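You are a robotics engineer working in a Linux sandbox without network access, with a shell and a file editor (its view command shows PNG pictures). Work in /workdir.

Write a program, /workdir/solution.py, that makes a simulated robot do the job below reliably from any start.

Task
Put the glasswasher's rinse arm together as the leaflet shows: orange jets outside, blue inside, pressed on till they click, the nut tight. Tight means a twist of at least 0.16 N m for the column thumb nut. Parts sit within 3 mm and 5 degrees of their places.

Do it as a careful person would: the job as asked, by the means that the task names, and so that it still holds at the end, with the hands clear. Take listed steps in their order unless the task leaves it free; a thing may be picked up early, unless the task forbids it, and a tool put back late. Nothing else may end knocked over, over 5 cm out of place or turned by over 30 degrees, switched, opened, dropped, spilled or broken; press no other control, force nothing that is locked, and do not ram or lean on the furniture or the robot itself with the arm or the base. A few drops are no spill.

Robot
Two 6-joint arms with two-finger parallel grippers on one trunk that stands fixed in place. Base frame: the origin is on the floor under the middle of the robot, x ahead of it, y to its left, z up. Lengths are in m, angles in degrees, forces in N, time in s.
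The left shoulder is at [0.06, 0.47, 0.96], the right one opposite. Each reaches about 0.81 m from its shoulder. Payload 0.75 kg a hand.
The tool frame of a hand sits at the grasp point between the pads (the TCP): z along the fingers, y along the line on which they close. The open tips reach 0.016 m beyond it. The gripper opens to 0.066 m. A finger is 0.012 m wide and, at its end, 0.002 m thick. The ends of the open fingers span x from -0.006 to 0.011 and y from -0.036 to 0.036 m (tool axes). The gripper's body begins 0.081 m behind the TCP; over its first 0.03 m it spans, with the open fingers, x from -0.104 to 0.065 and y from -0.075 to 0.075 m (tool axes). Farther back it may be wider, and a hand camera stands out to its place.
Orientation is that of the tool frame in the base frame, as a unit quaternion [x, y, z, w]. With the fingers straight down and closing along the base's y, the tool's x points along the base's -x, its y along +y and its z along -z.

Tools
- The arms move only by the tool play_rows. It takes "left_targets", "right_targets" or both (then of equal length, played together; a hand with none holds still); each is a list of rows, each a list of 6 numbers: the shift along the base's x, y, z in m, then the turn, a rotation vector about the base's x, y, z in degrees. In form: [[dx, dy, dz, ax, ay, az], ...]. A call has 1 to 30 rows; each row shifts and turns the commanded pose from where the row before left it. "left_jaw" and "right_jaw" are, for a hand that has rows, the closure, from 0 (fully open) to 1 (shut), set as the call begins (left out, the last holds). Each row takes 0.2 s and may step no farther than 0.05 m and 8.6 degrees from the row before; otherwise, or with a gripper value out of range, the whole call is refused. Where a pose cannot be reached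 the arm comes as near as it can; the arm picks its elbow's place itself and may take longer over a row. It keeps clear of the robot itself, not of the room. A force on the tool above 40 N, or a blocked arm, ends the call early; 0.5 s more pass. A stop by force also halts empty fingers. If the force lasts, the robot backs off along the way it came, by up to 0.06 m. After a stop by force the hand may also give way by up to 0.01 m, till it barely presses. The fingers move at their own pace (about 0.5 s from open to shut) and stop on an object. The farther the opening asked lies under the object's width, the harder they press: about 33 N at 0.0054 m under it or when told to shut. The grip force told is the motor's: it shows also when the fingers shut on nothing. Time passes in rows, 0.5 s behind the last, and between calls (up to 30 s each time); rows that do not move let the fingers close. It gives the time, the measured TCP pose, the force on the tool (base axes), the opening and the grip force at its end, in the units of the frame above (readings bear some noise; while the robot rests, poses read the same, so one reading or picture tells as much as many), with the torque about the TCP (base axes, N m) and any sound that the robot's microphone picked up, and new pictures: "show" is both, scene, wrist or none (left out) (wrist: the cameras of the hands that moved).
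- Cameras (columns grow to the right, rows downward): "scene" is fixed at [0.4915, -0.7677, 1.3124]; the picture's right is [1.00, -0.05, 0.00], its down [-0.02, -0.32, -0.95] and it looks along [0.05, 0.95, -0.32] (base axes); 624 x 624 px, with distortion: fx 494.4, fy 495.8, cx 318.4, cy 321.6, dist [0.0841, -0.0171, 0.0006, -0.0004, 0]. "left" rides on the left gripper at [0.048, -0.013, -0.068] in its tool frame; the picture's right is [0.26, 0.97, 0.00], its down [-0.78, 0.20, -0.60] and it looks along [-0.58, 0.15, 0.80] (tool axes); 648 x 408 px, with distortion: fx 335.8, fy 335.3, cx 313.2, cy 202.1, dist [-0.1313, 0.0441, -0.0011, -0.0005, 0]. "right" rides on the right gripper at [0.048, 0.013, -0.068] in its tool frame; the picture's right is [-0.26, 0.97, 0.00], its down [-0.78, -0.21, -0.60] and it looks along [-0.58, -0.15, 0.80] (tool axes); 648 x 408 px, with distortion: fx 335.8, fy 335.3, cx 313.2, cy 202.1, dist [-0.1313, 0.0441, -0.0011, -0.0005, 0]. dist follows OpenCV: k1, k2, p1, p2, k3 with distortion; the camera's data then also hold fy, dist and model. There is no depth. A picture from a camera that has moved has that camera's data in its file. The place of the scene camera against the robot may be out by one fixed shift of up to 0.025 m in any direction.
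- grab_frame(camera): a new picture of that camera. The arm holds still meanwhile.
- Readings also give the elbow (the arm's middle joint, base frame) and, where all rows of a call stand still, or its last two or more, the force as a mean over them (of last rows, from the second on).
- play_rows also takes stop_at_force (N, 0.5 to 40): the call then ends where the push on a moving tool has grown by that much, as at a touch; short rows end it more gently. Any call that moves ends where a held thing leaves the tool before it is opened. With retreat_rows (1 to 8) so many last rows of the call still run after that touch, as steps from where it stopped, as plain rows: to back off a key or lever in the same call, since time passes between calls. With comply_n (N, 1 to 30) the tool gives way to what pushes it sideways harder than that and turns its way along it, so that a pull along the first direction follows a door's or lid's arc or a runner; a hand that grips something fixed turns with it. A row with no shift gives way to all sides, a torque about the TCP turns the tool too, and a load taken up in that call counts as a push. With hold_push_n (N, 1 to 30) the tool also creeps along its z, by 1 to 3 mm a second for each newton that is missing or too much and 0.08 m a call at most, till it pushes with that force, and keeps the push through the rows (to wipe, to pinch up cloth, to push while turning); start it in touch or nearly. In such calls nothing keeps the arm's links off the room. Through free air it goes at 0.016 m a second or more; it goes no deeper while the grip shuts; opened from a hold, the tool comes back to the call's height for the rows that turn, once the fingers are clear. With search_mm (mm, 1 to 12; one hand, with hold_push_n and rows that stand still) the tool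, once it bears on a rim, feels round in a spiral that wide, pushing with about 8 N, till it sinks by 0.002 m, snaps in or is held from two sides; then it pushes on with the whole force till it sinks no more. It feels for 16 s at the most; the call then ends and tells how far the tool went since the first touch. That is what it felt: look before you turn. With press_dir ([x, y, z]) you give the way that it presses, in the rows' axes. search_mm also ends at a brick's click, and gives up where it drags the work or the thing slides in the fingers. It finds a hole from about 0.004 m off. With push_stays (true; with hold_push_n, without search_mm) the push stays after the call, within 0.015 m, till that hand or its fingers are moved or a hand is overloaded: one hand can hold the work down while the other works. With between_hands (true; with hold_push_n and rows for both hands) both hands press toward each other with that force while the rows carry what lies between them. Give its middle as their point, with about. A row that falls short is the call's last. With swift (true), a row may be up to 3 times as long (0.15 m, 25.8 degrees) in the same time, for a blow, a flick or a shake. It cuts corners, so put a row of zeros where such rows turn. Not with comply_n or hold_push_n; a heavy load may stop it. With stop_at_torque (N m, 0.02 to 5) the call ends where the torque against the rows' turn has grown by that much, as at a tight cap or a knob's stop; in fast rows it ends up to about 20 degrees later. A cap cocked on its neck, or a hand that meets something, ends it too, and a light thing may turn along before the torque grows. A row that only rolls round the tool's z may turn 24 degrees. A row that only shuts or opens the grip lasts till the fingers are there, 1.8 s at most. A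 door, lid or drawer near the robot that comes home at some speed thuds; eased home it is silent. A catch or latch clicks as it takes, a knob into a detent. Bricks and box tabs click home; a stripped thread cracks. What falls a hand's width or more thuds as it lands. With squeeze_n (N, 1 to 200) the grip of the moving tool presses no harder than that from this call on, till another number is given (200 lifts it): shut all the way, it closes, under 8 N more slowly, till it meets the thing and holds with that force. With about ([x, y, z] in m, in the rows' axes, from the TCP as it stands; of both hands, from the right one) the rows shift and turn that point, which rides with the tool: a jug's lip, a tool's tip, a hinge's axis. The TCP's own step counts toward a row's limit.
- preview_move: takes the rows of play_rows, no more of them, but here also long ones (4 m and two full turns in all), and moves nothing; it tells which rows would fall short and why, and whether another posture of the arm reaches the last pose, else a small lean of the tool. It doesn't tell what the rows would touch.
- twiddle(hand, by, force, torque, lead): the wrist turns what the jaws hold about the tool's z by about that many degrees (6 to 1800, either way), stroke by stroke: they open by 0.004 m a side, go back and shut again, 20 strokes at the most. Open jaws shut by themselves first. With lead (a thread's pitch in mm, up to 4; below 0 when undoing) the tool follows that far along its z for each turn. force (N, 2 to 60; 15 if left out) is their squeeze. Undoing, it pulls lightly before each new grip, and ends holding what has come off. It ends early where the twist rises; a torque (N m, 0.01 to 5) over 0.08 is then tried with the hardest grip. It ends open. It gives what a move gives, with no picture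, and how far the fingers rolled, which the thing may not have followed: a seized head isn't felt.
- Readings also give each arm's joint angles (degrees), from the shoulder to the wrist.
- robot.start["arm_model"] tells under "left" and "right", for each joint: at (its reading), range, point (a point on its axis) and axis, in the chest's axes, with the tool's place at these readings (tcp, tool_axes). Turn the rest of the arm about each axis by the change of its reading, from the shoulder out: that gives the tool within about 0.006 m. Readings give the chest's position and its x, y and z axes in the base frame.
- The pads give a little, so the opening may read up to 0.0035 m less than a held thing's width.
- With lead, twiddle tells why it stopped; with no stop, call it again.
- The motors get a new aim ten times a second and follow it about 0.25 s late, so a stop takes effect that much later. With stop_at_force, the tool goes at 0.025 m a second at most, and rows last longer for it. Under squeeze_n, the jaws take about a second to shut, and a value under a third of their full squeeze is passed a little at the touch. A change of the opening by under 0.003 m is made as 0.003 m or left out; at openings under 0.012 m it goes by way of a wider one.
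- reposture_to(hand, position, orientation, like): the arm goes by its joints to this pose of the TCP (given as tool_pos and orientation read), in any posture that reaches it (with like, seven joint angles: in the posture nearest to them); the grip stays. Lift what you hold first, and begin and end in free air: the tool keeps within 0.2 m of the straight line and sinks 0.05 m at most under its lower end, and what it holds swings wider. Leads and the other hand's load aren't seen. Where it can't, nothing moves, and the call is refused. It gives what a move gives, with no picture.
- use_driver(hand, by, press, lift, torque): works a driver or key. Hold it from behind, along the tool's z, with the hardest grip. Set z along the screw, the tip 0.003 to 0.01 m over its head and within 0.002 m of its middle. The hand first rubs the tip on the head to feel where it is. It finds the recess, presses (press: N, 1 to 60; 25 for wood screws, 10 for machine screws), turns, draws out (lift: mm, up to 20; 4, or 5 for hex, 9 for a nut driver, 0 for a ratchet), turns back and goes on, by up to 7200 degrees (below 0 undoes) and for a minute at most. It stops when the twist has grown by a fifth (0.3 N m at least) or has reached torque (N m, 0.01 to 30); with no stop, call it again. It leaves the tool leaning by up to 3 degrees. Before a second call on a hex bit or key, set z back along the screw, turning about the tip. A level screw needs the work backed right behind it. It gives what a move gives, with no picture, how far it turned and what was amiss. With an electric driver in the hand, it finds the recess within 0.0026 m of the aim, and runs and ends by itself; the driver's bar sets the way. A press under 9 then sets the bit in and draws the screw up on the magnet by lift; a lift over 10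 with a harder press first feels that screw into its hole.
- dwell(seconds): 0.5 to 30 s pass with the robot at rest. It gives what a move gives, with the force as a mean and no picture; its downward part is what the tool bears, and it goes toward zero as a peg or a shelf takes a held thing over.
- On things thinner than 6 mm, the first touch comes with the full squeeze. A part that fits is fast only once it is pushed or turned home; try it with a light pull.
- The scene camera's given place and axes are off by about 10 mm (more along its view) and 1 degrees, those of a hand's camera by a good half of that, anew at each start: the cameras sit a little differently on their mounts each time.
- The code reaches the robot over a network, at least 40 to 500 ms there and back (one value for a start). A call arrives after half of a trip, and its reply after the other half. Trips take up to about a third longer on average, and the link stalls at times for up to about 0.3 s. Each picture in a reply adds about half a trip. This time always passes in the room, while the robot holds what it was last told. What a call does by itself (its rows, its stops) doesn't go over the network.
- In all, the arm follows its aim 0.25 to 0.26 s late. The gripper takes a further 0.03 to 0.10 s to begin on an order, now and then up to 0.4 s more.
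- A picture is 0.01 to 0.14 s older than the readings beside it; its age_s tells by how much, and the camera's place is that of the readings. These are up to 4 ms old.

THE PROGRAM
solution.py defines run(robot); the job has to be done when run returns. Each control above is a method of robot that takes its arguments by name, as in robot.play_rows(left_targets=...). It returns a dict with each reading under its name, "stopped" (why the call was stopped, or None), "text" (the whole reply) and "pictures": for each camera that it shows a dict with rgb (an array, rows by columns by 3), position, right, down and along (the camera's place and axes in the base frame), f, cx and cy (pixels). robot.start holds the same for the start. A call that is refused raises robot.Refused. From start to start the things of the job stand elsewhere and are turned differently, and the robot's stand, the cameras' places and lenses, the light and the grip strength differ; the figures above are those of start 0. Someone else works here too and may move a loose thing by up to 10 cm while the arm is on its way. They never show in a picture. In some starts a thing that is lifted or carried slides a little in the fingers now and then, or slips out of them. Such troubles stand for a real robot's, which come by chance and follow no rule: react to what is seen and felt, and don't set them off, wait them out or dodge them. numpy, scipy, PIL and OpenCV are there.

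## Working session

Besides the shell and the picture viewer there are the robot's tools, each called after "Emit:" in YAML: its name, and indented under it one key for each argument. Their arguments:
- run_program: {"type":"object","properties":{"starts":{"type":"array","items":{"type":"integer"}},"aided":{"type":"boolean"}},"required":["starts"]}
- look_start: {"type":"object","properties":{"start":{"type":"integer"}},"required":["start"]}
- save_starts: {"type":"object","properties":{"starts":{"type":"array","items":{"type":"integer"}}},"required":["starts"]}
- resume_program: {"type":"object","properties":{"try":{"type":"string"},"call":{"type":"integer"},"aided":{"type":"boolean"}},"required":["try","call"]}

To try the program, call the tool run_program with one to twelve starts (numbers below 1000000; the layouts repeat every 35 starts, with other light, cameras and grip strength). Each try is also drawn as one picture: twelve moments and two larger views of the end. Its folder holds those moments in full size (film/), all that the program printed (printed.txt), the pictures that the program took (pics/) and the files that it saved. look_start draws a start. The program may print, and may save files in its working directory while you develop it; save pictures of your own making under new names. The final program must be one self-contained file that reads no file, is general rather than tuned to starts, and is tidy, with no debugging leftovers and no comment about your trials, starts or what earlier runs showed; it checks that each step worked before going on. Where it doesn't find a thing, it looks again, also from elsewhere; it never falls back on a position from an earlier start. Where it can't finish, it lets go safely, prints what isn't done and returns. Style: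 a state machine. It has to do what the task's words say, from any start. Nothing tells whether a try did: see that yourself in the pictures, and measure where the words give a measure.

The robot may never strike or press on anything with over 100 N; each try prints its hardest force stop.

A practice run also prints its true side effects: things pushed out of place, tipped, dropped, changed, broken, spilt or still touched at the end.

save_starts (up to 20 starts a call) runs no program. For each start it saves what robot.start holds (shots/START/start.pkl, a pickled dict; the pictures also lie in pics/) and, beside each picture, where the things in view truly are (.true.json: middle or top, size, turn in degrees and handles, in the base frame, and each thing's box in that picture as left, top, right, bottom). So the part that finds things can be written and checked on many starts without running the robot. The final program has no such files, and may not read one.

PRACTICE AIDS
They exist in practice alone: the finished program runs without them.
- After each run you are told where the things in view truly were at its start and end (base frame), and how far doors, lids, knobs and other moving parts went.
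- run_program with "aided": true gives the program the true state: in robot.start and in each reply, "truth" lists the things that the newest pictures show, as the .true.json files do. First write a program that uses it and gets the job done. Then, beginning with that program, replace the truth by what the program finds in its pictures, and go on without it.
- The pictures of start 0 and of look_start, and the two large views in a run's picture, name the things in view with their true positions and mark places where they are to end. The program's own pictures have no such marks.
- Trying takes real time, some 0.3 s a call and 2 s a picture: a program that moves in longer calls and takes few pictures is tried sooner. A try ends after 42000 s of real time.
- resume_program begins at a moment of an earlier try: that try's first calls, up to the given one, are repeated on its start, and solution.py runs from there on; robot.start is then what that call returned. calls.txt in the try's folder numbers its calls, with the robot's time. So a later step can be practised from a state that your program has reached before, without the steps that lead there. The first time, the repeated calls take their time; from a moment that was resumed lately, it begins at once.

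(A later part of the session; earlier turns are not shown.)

```bash
cd /workdir; ls runs/004_start0 runs/004_start0/pics; cut -c1-600 runs/004_start0/printed.txt | head -120; head -5 runs/004_start0/calls.txt | cut -c1-300
```

```text
runs/004_start0:
calls.txt
film
film.png
pics
printed.txt
solution.py

runs/004_start0/pics:
000_left.json
000_left.png
000_right.json
000_right.png
000_scene.json
000_scene.png
001_left.json
001_left.png
004_left.json
004_left.png
006_left.json
006_left.png
008_left.json
008_left.png
010_left.json
010_left.png
011_left.json
011_left.png
012_left.json
012_left.png
013_left.json
013_left.png
015_left.json
015_left.png
017_right.json
017_right.png
019_right.json
019_right.png
020_right.json
020_right.png
021_right.json
021_right.png
023_right.json
023_right.png
024_right.json
024_right.png
024_scene.json
024_scene.png
026_left.json
026_left.png
/workdir/runs/004_start0 solution.py 3.13.15 (main, Aug  5 2026, 12:25:43) [GCC 15.3.0] 2
['Refused', 'start']
[{'name': 'rinse column', 'centre': [0.453, 0.128, 0.96], 'size': [0.128, 0.128, 0.097], 'yaw': -112.0, 'tilt': 0, 'foot_top_z': [0.912, 1.009]}, {'name': 'bearing ring', 'centre': [0.511, 0.366, 0.918], 'size': [0.034, 0.034, 0.012], 'yaw': 12.0, 'tilt': 0, 'foot_top_z': [0.912, 0.924]}, {'name': 'rinse arm', 'centre': [0.611, 0.361, 0.927], 'size': [0.292, 0.042, 0.027], 'yaw': -87.0, 'tilt': 1, 'foot_top_z': [0.912, 0.942]}, {'name': 'thrust collar', 'centre': [0.386, -0.012, 0.913], 'size': [0.026, 0.026, 0.01], 'yaw': -166.0, 'tilt': 47, 'foot_top_z': [0.898, 0.927]}, {'name': 'rinse jet'
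left n 6 err [-0.4  0.4 -3. ] [0.34 0.23 0.  ] None [-14.6, 12.7, -9.3] 1.9 4.15
clock: 1.9
left_tool_pos: [0.4396, 0.1284, 1.077]
left_orientation: [0.0, 1.0, 0.003, -0.002]
left_force: [-14.6, 12.7, -9.3]
left_moment: [-0.1, -0.22, 0.06]
left_gripper_width: 0.066
left_gripper_force: 0.0
left_joint angles: [42.0, 40.7, 0.0, 24.0, 0.0, 115.7, 41.9]
left_elbow: [0.2391, 0.309, 1.1481]
right_tool_pos: [0.2728, -0.0942, 1.1299]
right_orientation: [-0.003, 1.0, -0.006, -0.004]
right_force: [-2.6, -5.3, -5.2]
right_moment: [0.23, -0.11, 0.02]
right_gripper_width: 0.066
right_gripper_force: 0.0
right_joint angles: [60.5, 19.0, 0.0, 50.4, 0.1, 111.4, 60.2]
right_elbow: [0.136, -0.3361, 1.224]
left joints allow a turn about the tool's z of: [210.0, -130.0]
chest position: [-0.0001, -0.0001, 0.9598]
chest axes: [[1.0, 0.0, 0.0], [0.0, 1.0, 0.0], [0.0, 0.0, 1.0]]
left n 1 err [ 0.7 -1.3 -0.7] [-0.23 -0.11 -0.11] None [6.2, -5.7, 4.6] 3.0 1.65
left n 1 err [ 1.2 -1.7 -9.5] [ 0.46  0.69 -0.11] None [18.8, -16.4, 8.4] 4.0 1.54
left n 2 err [-0.3  1.1  0.9] [0.34 0.23 0.11] None [21.6, -18.1, 8.0] 5.2 2.54
left n 6 err [-1.3  1.8  6.8] [-0.84  0.45 -0.18] None [9.5, -10.5, 1.9] 7.3 5.28
left n 6 err [-2.1  1.1  6.4] [-0.11 -1.15 -0.34] None [-10.1, 5.3, -6.4] 9.5 3.33
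left n 5 err [-3.4  0.5 -2.1] [0.11 0.69 0.11] None [-11.4, 5.2, -1.4] 11.2 3.25
left n 3 err [ 5.3 -2.1 -0.7] [-0.23  0.23 -0.11] None [12.4, -4.5, 1.0] 12.8 3.28
left n 4 err [-4.9 -0.1  0.8] [-0.46 -0.46  0.23] None [-13.1, 3.1, -1.7] 14.5 2.97
left n 4 err [ 1.4 -0.8 -2.6] [0.34 0.11 0.11] None [-23.2, 4.1, -5.7] 16.2 3.9
left n 3 err [  2.8   4.3 -14.2] [-0.11  1.49  0.46] None [29.5, -1.7, 4.1] 17.7 4.74
left n 5 err [-0.3 -4.1  7.9] [ 0.2  -0.54 -0.9 ] None [15.0, -3.1, 1.6] 19.6 4.62
left n 5 err [3.7 1.7 2.1] [ 0.46 -0.46  0.  ] None [-2.5, 0.0, -6.4] 21.6 2.89
right n 8 err [-4.3 -4.2 -2.4] [-0.13  1.06  0.14] None [-11.4, -15.0, -3.0] 24.0 4.61
right n 4 err [ 3.9 -0.3 -0.9] [ 0.31 -0.27 -0.45] None [-12.4, -11.9, -3.7] 26.0 3.63
right n 5 err [-2.   5.9 -5.9] [-0.69  0.34  1.03] None [14.8, 14.9, 4.1] 27.9 3.36
right n 4 err [ 1.  -4.5  6.9] [ 0.34 -0.46 -0.8 ] None [-2.0, -2.3, 1.8] 29.6 5.77
right n 8 err [ 0.   1.8 -2.4] [0.23 0.66 0.33] None [-16.5, -14.0, -10.4] 32.1 4.99
right n 3 err [-56.5 -40.3  19. ] [-1.49  4.84  8.77] None [-4.0, -5.0, -1.2] 33.2 2.66
clock: 33.2
left_tool_pos: [0.4531, 0.3618, 1.1054]
left_orientation: [-0.001, 1.0, 0.003, 0.007]
left_force: [1.4, -0.1, -2.4]
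left_moment: [0.03, -0.19, 0.0]
left_gripper_width: 0.066
left_gripper_force: 0.1
left_joint angles: [15.6, 10.2, 0.0, 68.2, -0.5, 101.0, 15.6]
left_elbow: [0.1681, 0.4399, 1.245]
right_tool_pos: [0.5635, -0.0903, 1.139]
right_orientation: [-0.193, 0.92, 0.072, 0.334]
right_force: [-4.0, -5.0, -1.2]
right_moment: [0.14, -0.03, 0.1]
right_gripper_width: 0.066
right_gripper_force: 0.1
right_joint angles: [40.3, 44.1, 0.0, 14.0, -10.4, 83.2, 14.1]
right_elbow: [0.2521, -0.307, 1.134]
right hand out of reach, approached as far as the arm can: row 1 (row 1: the arm is stretched; short by 0.015 m and 2.0 degrees)
right joints allow a turn about the tool's z of: [160.0, -190.0]
chest position: [-0.0002, -0.0001, 0.9598]
chest axes: [[1.0, 0.0, 0.0001], [0.0, 1.0, 0.0], [-0.0001, 0.0, 1.0]]
[{'name': 'rinse column', 'centre': [0.453, 0.128, 0.96], 'size': [0.128, 0.128, 0.097], 'yaw': -112.0, 'tilt': 0, 'foot_top_z': [0.912, 1.009]}, {'name': 'bearing ring', 'centre': [0.511, 0.366, 0.918], 'size': [0.034, 0.034, 0.012], 'yaw': 12.0, 'tilt': 0, 'foot_top_z': [0.912, 0.924]}, {'name': 'rinse arm', 'centre': [0.612, 0.369, 0.927], 'size': [0.292, 0.042, 0.027], 'yaw': -88.0, 'tilt': 1, 'foot_top_z': [0.912, 0.942]}, {'name': 'thrust collar', 'centre': [0.386, -0.012, 0.913], 'size': [0.026, 0.026, 0.01], 'yaw': -166.0, 'tilt': 47, 'foot_top_z': [0.898, 0.927]}, {'name': 'rinse jet'
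{'stopped': None, 'text': 'right hand would fall short: row 1 (row 1: the arm is stretched; short by 0.298 m and 0.0 degrees; no clear posture reaches the last pose from here)', 'right hand would fall short': 'row 1 (row 1: the arm is stretched; short by 0.298 m and 0.0 degrees; no clear posture reaches the last pose from here)', 'truth': [{'name': 'rinse column', 'centre': [0.453, 0.128, 0.96], 'size': [0.128, 0.128, 0.097], 'yaw': -112.0, 'tilt': 0, 'foot_top_z': [0.912, 1.009]}, {'name': 'bearing ring', 'centre': [0.511, 0.366, 0.918], 'size': [0.034, 0.034, 0.012], 'yaw': 12.0, 'tilt': 0, 
{'stopped': None, 'text': 'taken', 'taken': '', 'truth': [{'name': 'rinse column', 'centre': [0.453, 0.128, 0.96], 'size': [0.128, 0.128, 0.097], 'yaw': -112.0, 'tilt': 0, 'foot_top_z': [0.912, 1.009]}, {'name': 'bearing ring', 'centre': [0.511, 0.366, 0.918], 'size': [0.034, 0.034, 0.012], 'yaw': 12.0, 'tilt': 0, 'foot_top_z': [0.912, 0.924]}, {'name': 'rinse arm', 'centre': [0.612, 0.369, 0.927], 'size': [0.292, 0.042, 0.027], 'yaw': -88.0, 'tilt': 1, 'foot_top_z': [0.912, 0.942]}, {'name': 'thrust collar', 'centre': [0.386, -0.012, 0.913], 'size': [0.026, 0.026, 0.01], 'yaw': -166.0, 'tilt'
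1 1.9 s play_rows
2 3.0 s play_rows
3 4.0 s play_rows
4 5.2 s play_rows
5 7.3 s play_rows
```

```bash
cd /workdir; cat > dev/mont.py <<'E'
import cv2,sys,numpy as np,os,glob
def mont(files,out,cols=3,scale=1.0):
    ims=[]
    for f in files:
        im=cv2.imread(f) if isinstance(f,str) else f
        if im.shape[:2]!=(408,648) and isinstance(f,str):
            k=408/im.shape[0]; t=cv2.resize(im,None,fx=k,fy=k,interpolation=cv2.INTER_AREA); im=np.zeros((408,648,3),np.uint8); im[:t.shape[0],:min(648,t.shape[1])]=t[:408,:648]
        if scale!=1: im=cv2.resize(im,None,fx=scale,fy=scale,interpolation=cv2.INTER_AREA if scale<1 else cv2.INTER_CUBIC)
        if isinstance(f,str): cv2.putText(im,os.path.basename(f)[:-4],(5,18),0,0.6,(0,255,255),2)
        ims.append(im)
    while len(ims)%cols: ims.append(np.zeros_like(ims[0]))
    cv2.imwrite(out,np.vstack([np.hstack(ims[i:i+cols]) for i in range(0,len(ims),cols)]))
if __name__=='__main__':
    d=sys.argv[1]; cols=int(sys.argv[2]); sc=float(sys.argv[3]); fs=[]
    for a in sys.argv[4:]:
        fs+=sorted(glob.glob(f'{d}/pics/{int(a):03d}_[lr]*.png')) if a.isdigit() else sorted(glob.glob(f'{d}/{a}'))
    mont(fs,'/workdir/dev/m.png',cols,sc)
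E
python3 dev/mont.py runs/004_start0 3 1 1 4 6 8 10 11 12 13 15; cp dev/m.png dev/m1.png;  python3 dev/mont.py runs/004_start0 3 1 17 19 20 21 23 24
```

```text
(no output)
```

View /workdir/dev/m1.png

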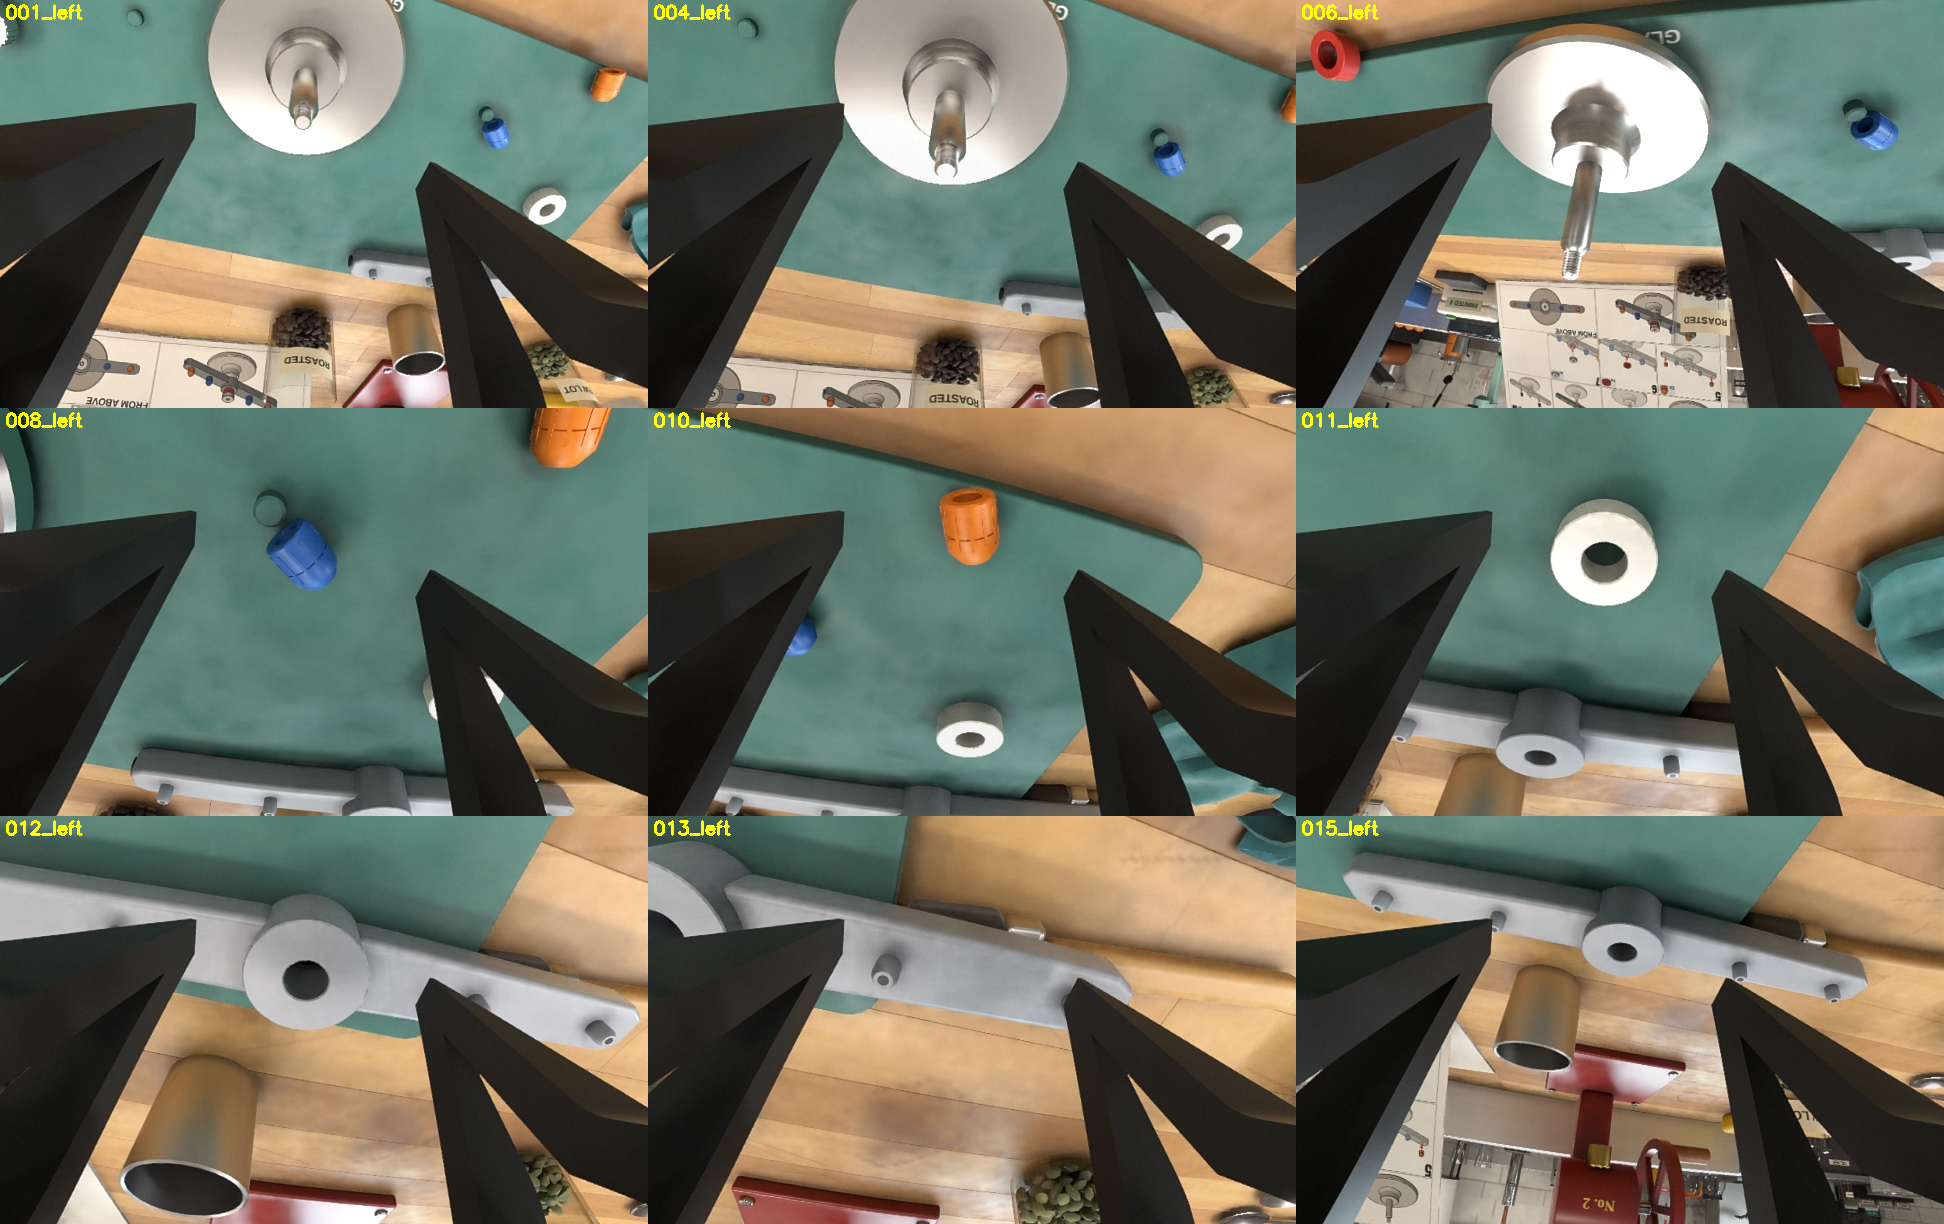

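View /workdir/dev/m.png

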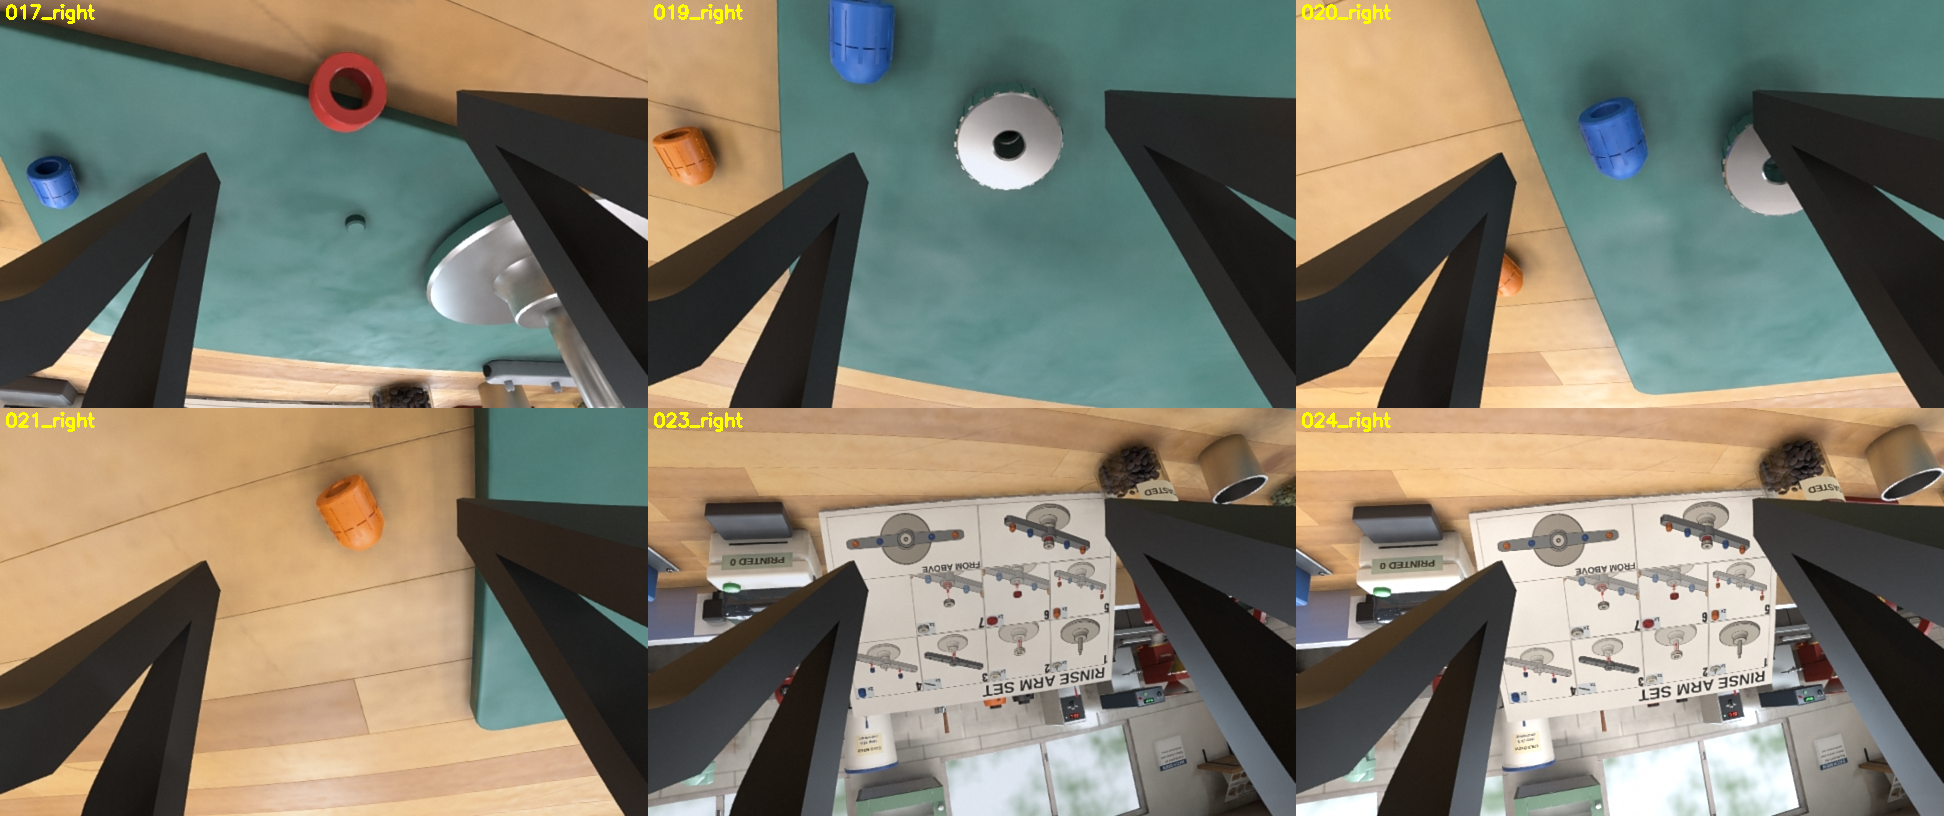

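```bash
cd /workdir; python3 -c "
import cv2,numpy as np
p='runs/004_start0/pics/'
im=cv2.imread(p+'024_right.png')[80:320,160:500][::-1,::-1]
a=cv2.resize(im,None,fx=4,fy=4,interpolation=cv2.INTER_LANCZOS4)
def c(f,x,y,w=68,k=5): 
    im=cv2.imread(p+f); im=cv2.copyMakeBorder(im,100,100,100,100,0); return cv2.resize(im[y+100-w//2:y+100+w//2,x+100-w//2:x+100+w//2],(340,340),interpolation=cv2.INTER_CUBIC)
b=np.hstack([c('010_left.png',322,118,100),c('006_left.png',280,230,110),c('019_right.png',361,140,130),c('013_left.png',238,158,70)])
cv2.imwrite('dev/m.png',np.vstack([a,b]))
"
```

```text
(no output)
```

View /workdir/dev/m.png

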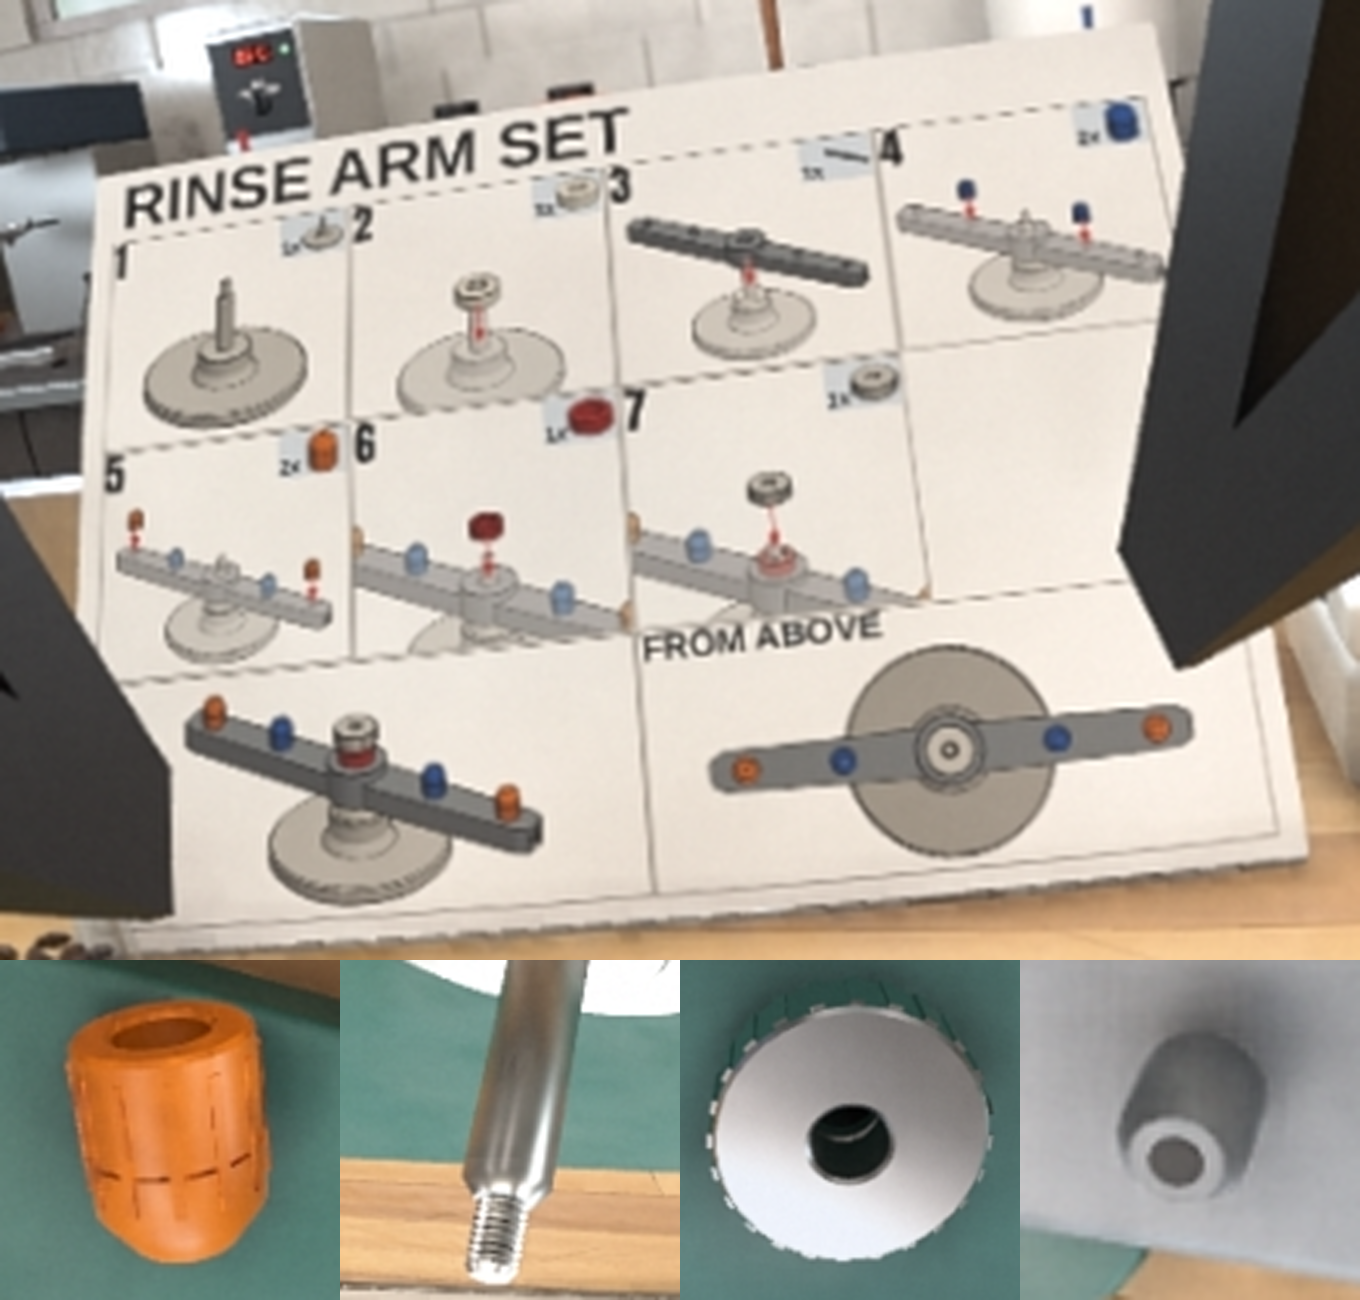

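```bash
cd /workdir
cat > dev/kin.py <<'E'
import numpy as np
from scipy.spatial.transform import Rotation as Rot
SH={'left':np.array([0.06,0.47,0.96]),'right':np.array([0.06,-0.47,0.96])}
L3=0.1997
def rx(a): c,s=np.cos(a),np.sin(a); return np.array([[1,0,0],[0,c,-s],[0,s,c]])
def ry(a): c,s=np.cos(a),np.sin(a); return np.array([[c,0,s],[0,1,0],[-s,0,c]])
def rz(a): c,s=np.cos(a),np.sin(a); return np.array([[c,-s,0],[s,c,0],[0,0,1]])
def T(R,p):
    M=np.eye(4); M[:3,:3]=R; M[:3,3]=p; return M
def fk(h,q,full=False):
    R1=rz(q[0]); R2=R1@ry(q[1]); e=SH[h]+R2@[0.06,0,0.3]
    R3=R2@ry(q[2]); w=e+R3[:,2]*0.3
    R4=R3@rz(q[3]); R5=R4@ry(q[4]); R6=R5@rz(q[5]); p=w+R6[:,2]*L3
    if full: return T(R6,p),np.array([SH[h],SH[h],e,e,w,w]),np.array([R1[:,2],R2[:,1],R3[:,1],R4[:,2],R5[:,1],R6[:,2]])
    return T(R6,p)
def jac(h,q):
    M,P,A=fk(h,q,True)
    return np.vstack([np.cross(A,M[:3,3]-P).T,A.T])
def ik(h,M):
    w=M[:3,3]-L3*M[:3,2]-SH[h]; a=np.hypot(0.06,0.3); d=np.linalg.norm(w)
    c=(d*d-a*a-0.09)/(2*a*0.3)
    if abs(c)>1: return None
    b=np.arccos(c); o=np.arctan2(0.06,0.3)
    q0=np.arctan2(w[1],w[0]); q1=np.arctan2(np.hypot(w[0],w[1]),w[2])-np.arctan2(0.3*np.sin(b),a+0.3*np.cos(b))-o; q2=b+o
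    W=(rz(q0)@ry(q1+q2)).T@M[:3,:3]
    return np.array([q0,q1,q2,np.arctan2(W[1,2],W[0,2]),np.arccos(np.clip(W[2,2],-1,1)),np.arctan2(W[2,1],-W[2,0])])
def readq(h,r):
    q=np.radians(np.array(r[h+'_joint angles'])[[0,1,3,4,5,6]])
    if h=='left': q=q*[-1,1,1,-1,1,-1]
    return q
def readT(h,r): return T(Rot.from_quat(r[h+'_orientation']).as_matrix(),r[h+'_tool_pos'])
DOWN=np.diag([-1.,1,-1])
def pose(p,yaw=0,tilt=0,side=0): return T(rz(np.radians(yaw))@ry(-np.radians(tilt))@rx(np.radians(side))@DOWN,p)
def rv(R): return Rot.from_matrix(R).as_rotvec()
def delta(A,B): return np.r_[B[:3,3]-A[:3,3],np.degrees(rv(B[:3,:3]@A[:3,:3].T))]
E
cat > dev/rec.py <<'E'
import pickle,time,numpy as np
class Rec:
    def __init__(s,robot,fn='log.pkl'):
        s.r=robot; s.start=robot.start; s.Refused=robot.Refused; s.f=open(fn,'wb'); s.n=0; s._w('start',{},robot.start,0)
    def _w(s,name,kw,r,dt):
        import cv2
        r=dict(r)
        if r.get('pictures'):
            r['pictures']={c:{**p,'rgb':cv2.imencode('.png',p['rgb'])[1]} for c,p in r['pictures'].items()}
        pickle.dump((name,kw,r,dt),s.f); s.f.flush()
    def __getattr__(s,name):
        def f(**kw):
            t=time.time(); r=getattr(s.r,name)(**kw); s.n+=1; s._w(name,kw,r,time.time()-t); return r
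        return f
def load(fn):
    import cv2
    out=[]; f=open(fn,'rb')
    while 1:
        try: e=pickle.load(f)
        except EOFError: break
        for p in (e[2].get('pictures') or {}).values(): p['rgb']=cv2.imdecode(p['rgb'],1)
        out.append(e)
    return out
E
cat > solution.py <<'E'
import sys; sys.path.insert(0,'/workdir/dev')
from kin import *; from rec import Rec
import time
def run(robot):
    robot=Rec(robot); t0=time.time(); print('t0',t0)
    r=robot.start
    cmd={h:readT(h,r) for h in SH}
    for h in SH: print(np.degrees(readq(h,r)),np.degrees(ik(h,cmd[h])))
    def go(tg,show='none'):
        n=1
        qs={h:(ik(h,cmd[h]),ik(h,tg[h])) for h in tg}
        while 1:
            rows={}
            for h,(a,b) in qs.items():
                P=[fk(h,a+(b-a)*k/n) for k in range(n+1)]
                rows[h]=np.array([delta(P[k],P[k+1]) for k in range(n)])
            if all(np.linalg.norm(v[:,:3],axis=1).max()<0.04 and np.linalg.norm(v[:,3:],axis=1).max()<8 for v in rows.values()): break
            n+=1
        r=robot.play_rows(**{h+'_targets':v.tolist()+[[0]*6] for h,v in rows.items()},show=show)
        for h in tg:
            cmd[h]=tg[h]
        print(r['clock'],r['stopped'],*[(h,np.round(np.degrees(ik(h,readT(h,r))-ik(h,cmd[h])),2)) for h in tg])
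        return r
    rng=np.random.default_rng(int(1000*abs(r['left_tool_pos'][0])))
    def rnd(h):
        while 1:
            p=[rng.uniform(0.3,0.55),rng.uniform(0.16,0.42) if h=='left' else rng.uniform(-0.32,-0.1),rng.uniform(1.05,1.16)]
            M=pose(p,rng.uniform(-70,70)+(-20 if h=='left' else 25),rng.uniform(-35,25),rng.uniform(-15,15))
            q=ik(h,M)
            if q is None: continue
            d=np.degrees(q)
            w=M[:3,3]-0.15*M[:3,2]-0.1*M[:3,0]
            if d[2]>30 and d[4]<122 and abs(d[3])<80 and (w[1]>0.1 if h=='left' else w[1]<-0.04): return M
    for i in range(30):
        go({h:rnd(h) for h in SH},'wrist')
    base={'left':pose([0.42,0.25,1.05],-20,0),'right':pose([0.42,-0.25,1.05],20,0)}
    go(base,'wrist')
    for ax in range(3):
        for s in [2,2,2,2,2,-2,-2,-2,-2,-2]:
            tg={h:cmd[h].copy() for h in SH}
            for h in SH: tg[h][ax,3]+=s*0.001
            go(tg)
    for j in [0.5,0.8,1.0,0.0]:
        r=robot.play_rows(left_targets=[[0]*6]*3,right_targets=[[0]*6]*3,left_jaw=j,right_jaw=j,show='wrist'); print(j,r['left_gripper_width'],r['left_gripper_force'],r['right_gripper_width'],r['right_gripper_force'])
    print('real',time.time()-t0,r['clock'])
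E
```

```text
(no output)
```

Emit:
run_program:
  starts: [0,5,17]
  aided: true

```text
start 0: the program ran to its end; ended at 150 s after 65 calls; force stops 0; side effects: none; picture: runs/005_start0/film.png
truly, at the start (base frame, m): rinse column middle [0.453, 0.128, 0.96], turned -112.0 degrees; bearing ring middle [0.511, 0.366, 0.918], turned 12.0 degrees; rinse arm middle [0.611, 0.361, 0.927], turned -87.0 degrees; thrust collar middle [0.386, -0.012, 0.913], turned -166.0 degrees; rinse jet middle [0.516, -0.19, 0.908], turned 16.0 degrees; rinse jet middle [0.461, 0.279, 0.92], turned 124.0 degrees; rinse jet middle [0.455, -0.12, 0.92], turned -22.0 degrees; rinse jet middle [0.404, 0.337, 0.92], turned 66.0 degrees; column thumb nut middle [0.471, -0.076, 0.919], turned 46.0 degrees; rinse parts board middle [0.52, 0.14, 0.909], turned -90.0 degrees
truly, at the end (base frame, m): rinse column middle [0.453, 0.128, 0.96], turned -112.0 degrees; bearing ring middle [0.511, 0.366, 0.918], turned 12.0 degrees; rinse arm middle [0.611, 0.361, 0.927], turned -87.0 degrees; thrust collar middle [0.386, -0.012, 0.913], turned -166.0 degrees; rinse jet middle [0.516, -0.19, 0.908], turned 16.0 degrees; rinse jet middle [0.461, 0.279, 0.92], turned 124.0 degrees; rinse jet middle [0.455, -0.12, 0.92], turned -22.0 degrees; rinse jet middle [0.404, 0.337, 0.92], turned 66.0 degrees; column thumb nut middle [0.471, -0.076, 0.919], turned 46.0 degrees; rinse parts board middle [0.52, 0.14, 0.909], turned -90.0 degrees; cup of grounds middle [0.72, 0.33, 0.933], turned -90.0 degrees; bench brush middle [0.6, 0.52, 0.907], turned -82.0 degrees; teal t-shirt middle [0.448, 0.584, 0.932], its own corners (two of the hem, then the upper outer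 ends) [[0.369, 0.579, 0.901], [0.441, 0.589, 0.901], [0.498, 0.486, 0.901], [0.393, 0.661, 0.901]], the middle of its top edge [0.532, 0.562, 0.905], 20% lying open; roasted bean jar middle [0.76, 0.2, 0.95], turned -90.0 degrees
truly, parts that move: grinder crank turns from 0 (shut) to 360 (open) degrees: -0 at the start, -0 to -0 on the way, -0 at the end
121.4 None ('left', array([ 0.17,  1.15, -0.46, -0.38,  0.64,  0.08])) ('right', array([-0.6 ,  0.28,  0.53,  0.87,  0.45, -0.49]))
122.5 None ('left', array([ 0.18,  1.09, -0.32, -0.37,  0.55,  0.09])) ('right', array([-0.44, -0.  ,  0.76,  0.79,  0.28, -0.34]))
123.7 None ('left', array([ 0.23,  1.04, -0.28, -0.36,  0.57,  0.15])) ('right', array([-0.49, -0.22,  0.61,  0.88,  0.25, -0.38]))
124.9 None ('left', array([ 0.47,  0.84,  0.01, -0.36,  0.49,  0.39])) ('right', array([-0.27,  0.02,  0.25,  0.88,  0.37, -0.16]))
126.0 None ('left', array([ 0.45,  0.69,  0.23, -0.37,  0.41,  0.48])) ('right', array([-0.06,  0.25, -0.1 ,  0.88,  0.48, -0.06]))
127.2 None ('left', array([ 0.48,  0.37,  0.61, -0.33,  0.23,  0.51])) ('right', array([-0.23,  0.42, -0.21,  0.91,  0.53, -0.23]))
128.4 None ('left', array([ 0.44,  0.19,  0.55, -0.37,  0.23,  0.47])) ('right', array([-0.22,  0.68, -0.19,  0.78,  0.55, -0.12]))
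129.8 None ('left', array([ 0.4 , -0.04,  0.6 , -0.39,  0.15,  0.43])) ('right', array([-0.26,  0.93, -0.31,  0.79,  0.79, -0.15]))
131.0 None ('left', array([ 0.38, -0.1 ,  0.83, -0.35, -0.13,  0.4 ])) ('right', array([-0.27,  0.83,  0.17,  0.79,  0.4 , -0.17]))
132.1 None ('left', array([ 0.41, -0.06,  0.6 , -0.35,  0.06,  0.43])) ('right', array([-0.32,  0.74,  0.65,  0.83,  0.13, -0.22]))
133.3 None ('left', array([ 0.38, -0.06,  0.61, -0.4 ,  0.16,  0.4 ])) ('right', array([-0.3 ,  0.64,  0.58,  0.79,  0.19, -0.19]))
134.5 None ('left', array([ 0.41, -0.06,  0.39, -0.46,  0.23,  0.42])) ('right', array([-0.3 ,  0.64,  0.43,  0.79,  0.34, -0.18]))
135.7 None ('left', array([ 0.38, -0.04,  0.56, -0.4 ,  0.19,  0.39])) ('right', array([-0.3 ,  0.63,  0.5 ,  0.79,  0.28, -0.18]))
136.9 None ('left', array([ 0.41, -0.09,  0.21, -0.46,  0.44,  0.41])) ('right', array([-0.27,  0.68, -0.09,  0.8 ,  0.82, -0.15]))
138.0 None ('left', array([ 0.39, -0.01, -0.25, -0.42,  0.71,  0.4 ])) ('right', array([-0.25,  0.67, -0.21,  0.71,  0.74, -0.14]))
139.2 None ('left', array([ 0.33, -0.02, -0.34, -0.34,  0.59,  0.35])) ('right', array([-0.31,  0.64, -0.28,  0.78,  0.69, -0.2 ]))
140.4 None ('left', array([ 0.41,  0.04, -0.21, -0.46,  0.73,  0.42])) ('right', array([-0.3 ,  0.66, -0.46,  0.78,  0.85, -0.19]))
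141.6 None ('left', array([ 0.37,  0.  , -0.08, -0.38,  0.42,  0.39])) ('right', array([-0.31,  0.68, -0.45,  0.78,  0.82, -0.2 ]))
0.5 0.033 0.0 0.033 0.0
0.8 0.013 0.1 0.013 0.1
1.0 0.0 25.5 0.0 25.6
0.0 0.0659 0.1 0.066 0.1
real 267.2164158821106 149.2

start 5: the program ran to its end; ended at 140 s after 65 calls; force stops 0; side effects: none; picture: runs/005_start5/film.png
truly, at the start (base frame, m): rinse column middle [0.43, 0.09, 0.96], turned -90.0 degrees; bearing ring middle [0.485, 0.313, 0.918], turned 42.0 degrees; rinse arm middle [0.548, 0.09, 0.925], turned -90.0 degrees; thrust collar middle [0.557, -0.128, 0.917], turned -21.0 degrees; rinse jet middle [0.384, -0.179, 0.92], turned 166.0 degrees; rinse jet middle [0.445, 0.248, 0.92], turned -176.0 degrees; rinse jet middle [0.498, -0.252, 0.908], turned -113.0 degrees; rinse jet middle [0.378, 0.298, 0.92], turned -167.0 degrees; column thumb nut middle [0.5, -0.128, 0.919], turned -21.0 degrees; rinse parts board middle [0.47, 0.09, 0.909], turned -90.0 degrees
truly, at the end (base frame, m): rinse column middle [0.43, 0.09, 0.96], turned -90.0 degrees; bearing ring middle [0.485, 0.313, 0.918], turned 42.0 degrees; rinse arm middle [0.548, 0.09, 0.925], turned -90.0 degrees; thrust collar middle [0.557, -0.128, 0.917], turned -21.0 degrees; rinse jet middle [0.384, -0.179, 0.92], turned 166.0 degrees; rinse jet middle [0.445, 0.248, 0.92], turned -176.0 degrees; rinse jet middle [0.498, -0.252, 0.908], turned -113.0 degrees; rinse jet middle [0.378, 0.298, 0.92], turned -167.0 degrees; column thumb nut middle [0.5, -0.128, 0.919], turned -21.0 degrees; rinse parts board middle [0.47, 0.09, 0.909], turned -90.0 degrees; cup of grounds middle [0.67, 0.28, 0.933], turned -90.0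 degrees; bench brush middle [0.55, 0.47, 0.907], turned -82.0 degrees; teal t-shirt middle [0.398, 0.534, 0.932], its own corners (two of the hem, then the upper outer ends) [[0.319, 0.529, 0.901], [0.391, 0.539, 0.901], [0.448, 0.436, 0.901], [0.343, 0.611, 0.901]], the middle of its top edge [0.482, 0.512, 0.905], 20% lying open; roasted bean jar middle [0.71, 0.15, 0.95], turned -90.0 degrees; new lot bean jar middle [0.72, 0.53, 0.95], turned -90.0 degrees
truly, parts that move: grinder crank turns from 0 (shut) to 360 (open) degrees: -0 at the start, -0 to -0 on the way, -0 at the end; print key slides from 0 (shut) to 3 (open) mm: -0 at the start, -0 to -0 on the way, -0 at the end
1.3 None ('left', array([ 0.57,  0.64, -0.02, -0.97,  0.37,  0.58])) ('right', array([-0.37,  0.16,  1.06,  0.59, -0.35, -0.4 ]))
112.5 None ('left', array([ 0.6 ,  0.87, -0.33, -1.01,  0.55,  0.5 ])) ('right', array([-0.29,  0.05,  0.85,  0.56, -0.14, -0.31]))
113.7 None ('left', array([ 0.56,  0.72, -0.21, -1.  ,  0.59,  0.46])) ('right', array([-0.42, -0.29,  0.86,  0.64, -0.21, -0.43]))
114.9 None ('left', array([ 0.8 ,  0.49,  0.1 , -1.  ,  0.52,  0.7 ])) ('right', array([-0.2 , -0.05,  0.49,  0.64, -0.09, -0.21]))
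116.1 None ('left', array([ 0.84,  0.22,  0.47, -0.97,  0.3 ,  0.74])) ('right', array([-0.12,  0.23,  0.1 ,  0.64,  0.03, -0.13]))
117.5 None ('left', array([ 0.71,  0.06,  0.52, -0.97,  0.41,  0.72])) ('right', array([ 0.01,  0.43,  0.  ,  0.47,  0.12, -0.12]))
118.7 None ('left', array([ 0.66, -0.24,  0.7 , -1.01,  0.26,  0.56])) ('right', array([-0.02,  0.57,  0.08,  0.51,  0.01, -0.04]))
119.9 None ('left', array([ 0.71, -0.45,  0.71, -1.03,  0.2 ,  0.6 ])) ('right', array([-0.12,  0.83, -0.23,  0.55,  0.17, -0.14]))
121.2 None ('left', array([ 0.76, -0.43,  0.86, -1.08,  0.14,  0.64])) ('right', array([-0.15,  0.83,  0.14,  0.63,  0.02, -0.06]))
122.3 None ('left', array([ 0.74, -0.38,  0.58, -1.04,  0.27,  0.61])) ('right', array([-0.12,  0.78,  0.5 ,  0.54,  0.11, -0.14]))
123.5 None ('left', array([ 0.7 , -0.43,  0.78, -1.04,  0.11,  0.58])) ('right', array([-0.11,  0.78,  0.56,  0.54,  0.05, -0.13]))
124.8 None ('left', array([ 0.71, -0.49,  0.91, -1.04,  0.05,  0.58])) ('right', array([-0.21,  0.69,  0.34,  0.56,  0.11, -0.22]))
126.0 None ('left', array([ 0.7 , -0.47,  0.7 , -1.  ,  0.12,  0.56])) ('right', array([-0.2 ,  0.6 ,  0.76,  0.56, -0.23, -0.21]))
127.2 None ('left', array([ 0.74, -0.44,  0.27, -1.1 ,  0.49,  0.6 ])) ('right', array([-0.21,  0.65,  0.3 ,  0.56,  0.19, -0.21]))
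128.4 None ('left', array([ 0.65, -0.35, -0.25, -0.98,  0.59,  0.51])) ('right', array([-0.21,  0.61, -0.07,  0.55,  0.23, -0.11]))
129.6 None ('left', array([ 0.63, -0.31, -0.37, -0.94,  0.56,  0.5 ])) ('right', array([-0.16,  0.65, -0.37,  0.5 ,  0.38, -0.17]))
130.8 None ('left', array([ 0.67, -0.31, -0.23, -0.98,  0.53,  0.54])) ('right', array([-0.16,  0.65, -0.2 ,  0.55,  0.33, -0.18]))
132.0 None ('left', array([ 0.64, -0.35, -0.44, -0.94,  0.68,  0.53])) ('right', array([-0.2 ,  0.69, -0.2 ,  0.59,  0.39, -0.21]))
0.5 0.033 0.2 0.033 0.0
0.8 0.013 0.1 0.013 0.0
1.0 0.0 25.9 0.0 26.5
0.0 0.0659 0.1 0.0659 0.1
real 250.71188187599182 139.6

start 17: the program ran to its end; ended at 140 s after 65 calls; force stops 0; side effects: none; picture: runs/005_start17/film.png
truly, at the start (base frame, m): rinse column middle [0.403, 0.139, 0.96], turned -10.0 degrees; bearing ring middle [0.396, 0.322, 0.918], turned -1.0 degrees; rinse arm middle [0.526, 0.159, 0.925], turned 88.0 degrees; thrust collar middle [0.562, -0.055, 0.917], turned 150.0 degrees; rinse jet middle [0.363, -0.085, 0.92], turned 150.0 degrees; rinse jet middle [0.467, 0.257, 0.92], turned 94.0 degrees; rinse jet middle [0.368, -0.017, 0.92], turned -180.0 degrees; rinse jet middle [0.372, 0.364, 0.92], turned -65.0 degrees; column thumb nut middle [0.515, -0.085, 0.919], turned 178.0 degrees; rinse parts board middle [0.476, 0.131, 0.909], turned -90.0 degrees
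truly, at the end (base frame, m): rinse column middle [0.403, 0.139, 0.96], turned -10.0 degrees; bearing ring middle [0.396, 0.322, 0.918], turned -1.0 degrees; rinse arm middle [0.526, 0.159, 0.925], turned 88.0 degrees; thrust collar middle [0.562, -0.055, 0.917], turned 150.0 degrees; rinse jet middle [0.363, -0.085, 0.92], turned 150.0 degrees; rinse jet middle [0.467, 0.257, 0.92], turned 94.0 degrees; column thumb nut middle [0.515, -0.085, 0.919], turned 178.0 degrees; rinse parts board middle [0.476, 0.131, 0.909], turned -90.0 degrees; cup of grounds middle [0.67, 0.33, 0.933], turned -90.0 degrees; roasted bean jar middle [0.71, 0.2, 0.95], turned -90.0 degrees; bench brush middle [0.55, 0.52, 0.907], turned -82.0 degrees; teal t-shirt middle [0.398, 0.584, 0.932], its own corners (two of the hem, then the upper outer ends) [[0.319, 0.579, 0.901], [0.391, 0.589, 0.901], [0.448, 0.486, 0.901], [0.343, 0.661, 0.901]], the middle of its top edge [0.482, 0.562, 0.905], 20% lying open
truly, parts that move: print key slides from 0 (shut) to 3 (open) mm: -0 at the start, -0 to -0 on the way, -0 at the end; grinder crank turns from 0 (shut) to 360 (open) degrees: -0 at the start, -0 to -0 on the way, -0 at the end
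 None ('left', array([ 0.09,  1.21, -0.43, -0.55,  0.36,  0.12])) ('right', array([-0.7 , -0.  ,  0.55,  0.91,  0.2 , -0.36]))
116.4 None ('left', array([ 0.14,  1.18, -0.37, -0.54,  0.33,  0.3 ])) ('right', array([-0.71, -0.14,  0.66,  0.92,  0.22, -0.37]))
117.5 None ('left', array([ 0.03,  1.16, -0.21, -0.54,  0.2 ,  0.19])) ('right', array([-0.79, -0.38,  0.41,  0.9 ,  0.35, -0.45]))
118.5 None ('left', array([ 0.27,  0.95,  0.06, -0.54,  0.14,  0.43])) ('right', array([-0.55, -0.14,  0.06,  0.9 ,  0.47, -0.21]))
119.6 None ('left', array([ 0.51,  0.74,  0.31, -0.54,  0.1 ,  0.67])) ('right', array([-0.43,  0.12, -0.32,  0.9 ,  0.58, -0.09]))
120.7 None ('left', array([ 0.46,  0.5 ,  0.49, -0.51,  0.04,  0.48])) ('right', array([-0.4 ,  0.18, -0.29,  0.89,  0.49, -0.06]))
121.8 None ('left', array([ 0.45,  0.19,  0.74, -0.54, -0.15,  0.48])) ('right', array([-0.43,  0.46, -0.33,  0.91,  0.63, -0.1 ]))
122.8 None ('left', array([ 0.35,  0.07,  0.58, -0.5 ,  0.02,  0.49])) ('right', array([-0.46,  0.64, -0.36,  0.95,  0.58, -0.24]))
123.9 None ('left', array([ 0.39,  0.09,  0.73, -0.54, -0.05,  0.52])) ('right', array([-0.5 ,  0.59,  0.07,  0.95,  0.2 , -0.28]))
125.0 None ('left', array([ 0.37,  0.03,  0.72, -0.5 , -0.09,  0.39])) ('right', array([-0.56,  0.53,  0.53,  0.96,  0.17, -0.33]))
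126.0 None ('left', array([ 0.36,  0.04,  0.7 , -0.5 , -0.07,  0.38])) ('right', array([-0.58,  0.54,  0.52,  1.  ,  0.28, -0.35]))
127.1 None ('left', array([ 0.36, -0.07,  1.08, -0.5 , -0.34,  0.37])) ('right', array([-0.57,  0.45,  0.73,  1.  ,  0.16, -0.33]))
128.2 None ('left', array([ 0.4 , -0.03,  0.65, -0.57, -0.11,  0.53])) ('right', array([-0.6 ,  0.43,  0.82,  1.  ,  0.08, -0.35]))
129.2 None ('left', array([ 0.4 ,  0.02,  0.19, -0.57,  0.31,  0.41])) ('right', array([-0.57,  0.39,  0.4 ,  0.96,  0.44, -0.32]))
130.3 None ('left', array([ 0.37, -0.01, -0.1 , -0.55,  0.27,  0.51])) ('right', array([-0.57,  0.46, -0.13,  0.95,  0.53, -0.33]))
131.4 None ('left', array([ 0.38,  0.01, -0.09, -0.55,  0.23,  0.52])) ('right', array([-0.56,  0.35, -0.08,  1.01,  0.45, -0.33]))
132.4 None ('left', array([ 0.36,  0.04, -0.03, -0.59,  0.26,  0.51])) ('right', array([-0.56,  0.45, -0.21,  0.95,  0.62, -0.22]))
133.5 None ('left', array([ 0.39,  0.04, -0.15, -0.59,  0.37,  0.54])) ('right', array([-0.58,  0.41, -0.33,  0.97,  0.52, -0.24]))
0.5 0.0331 0.0 0.0331 0.0
0.8 0.0129 0.1 0.0129 0.1
1.0 0.0 25.7 0.0 26.4
0.0 0.0659 0.0 0.0659 0.1
real 252.6351249217987 140.2
```

```bash
cd /workdir; ls runs; grep -h -E "^t0|^real" runs/*/printed.txt
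```

```text
002_start1
004_start0
005_start0
005_start17
005_start5
t0 1798531296.307896
real 267.2164158821106 149.2
t0 1798531292.213144
real 252.6351249217987 140.2
t0 1798531289.40592
real 250.71188187599182 139.6
```

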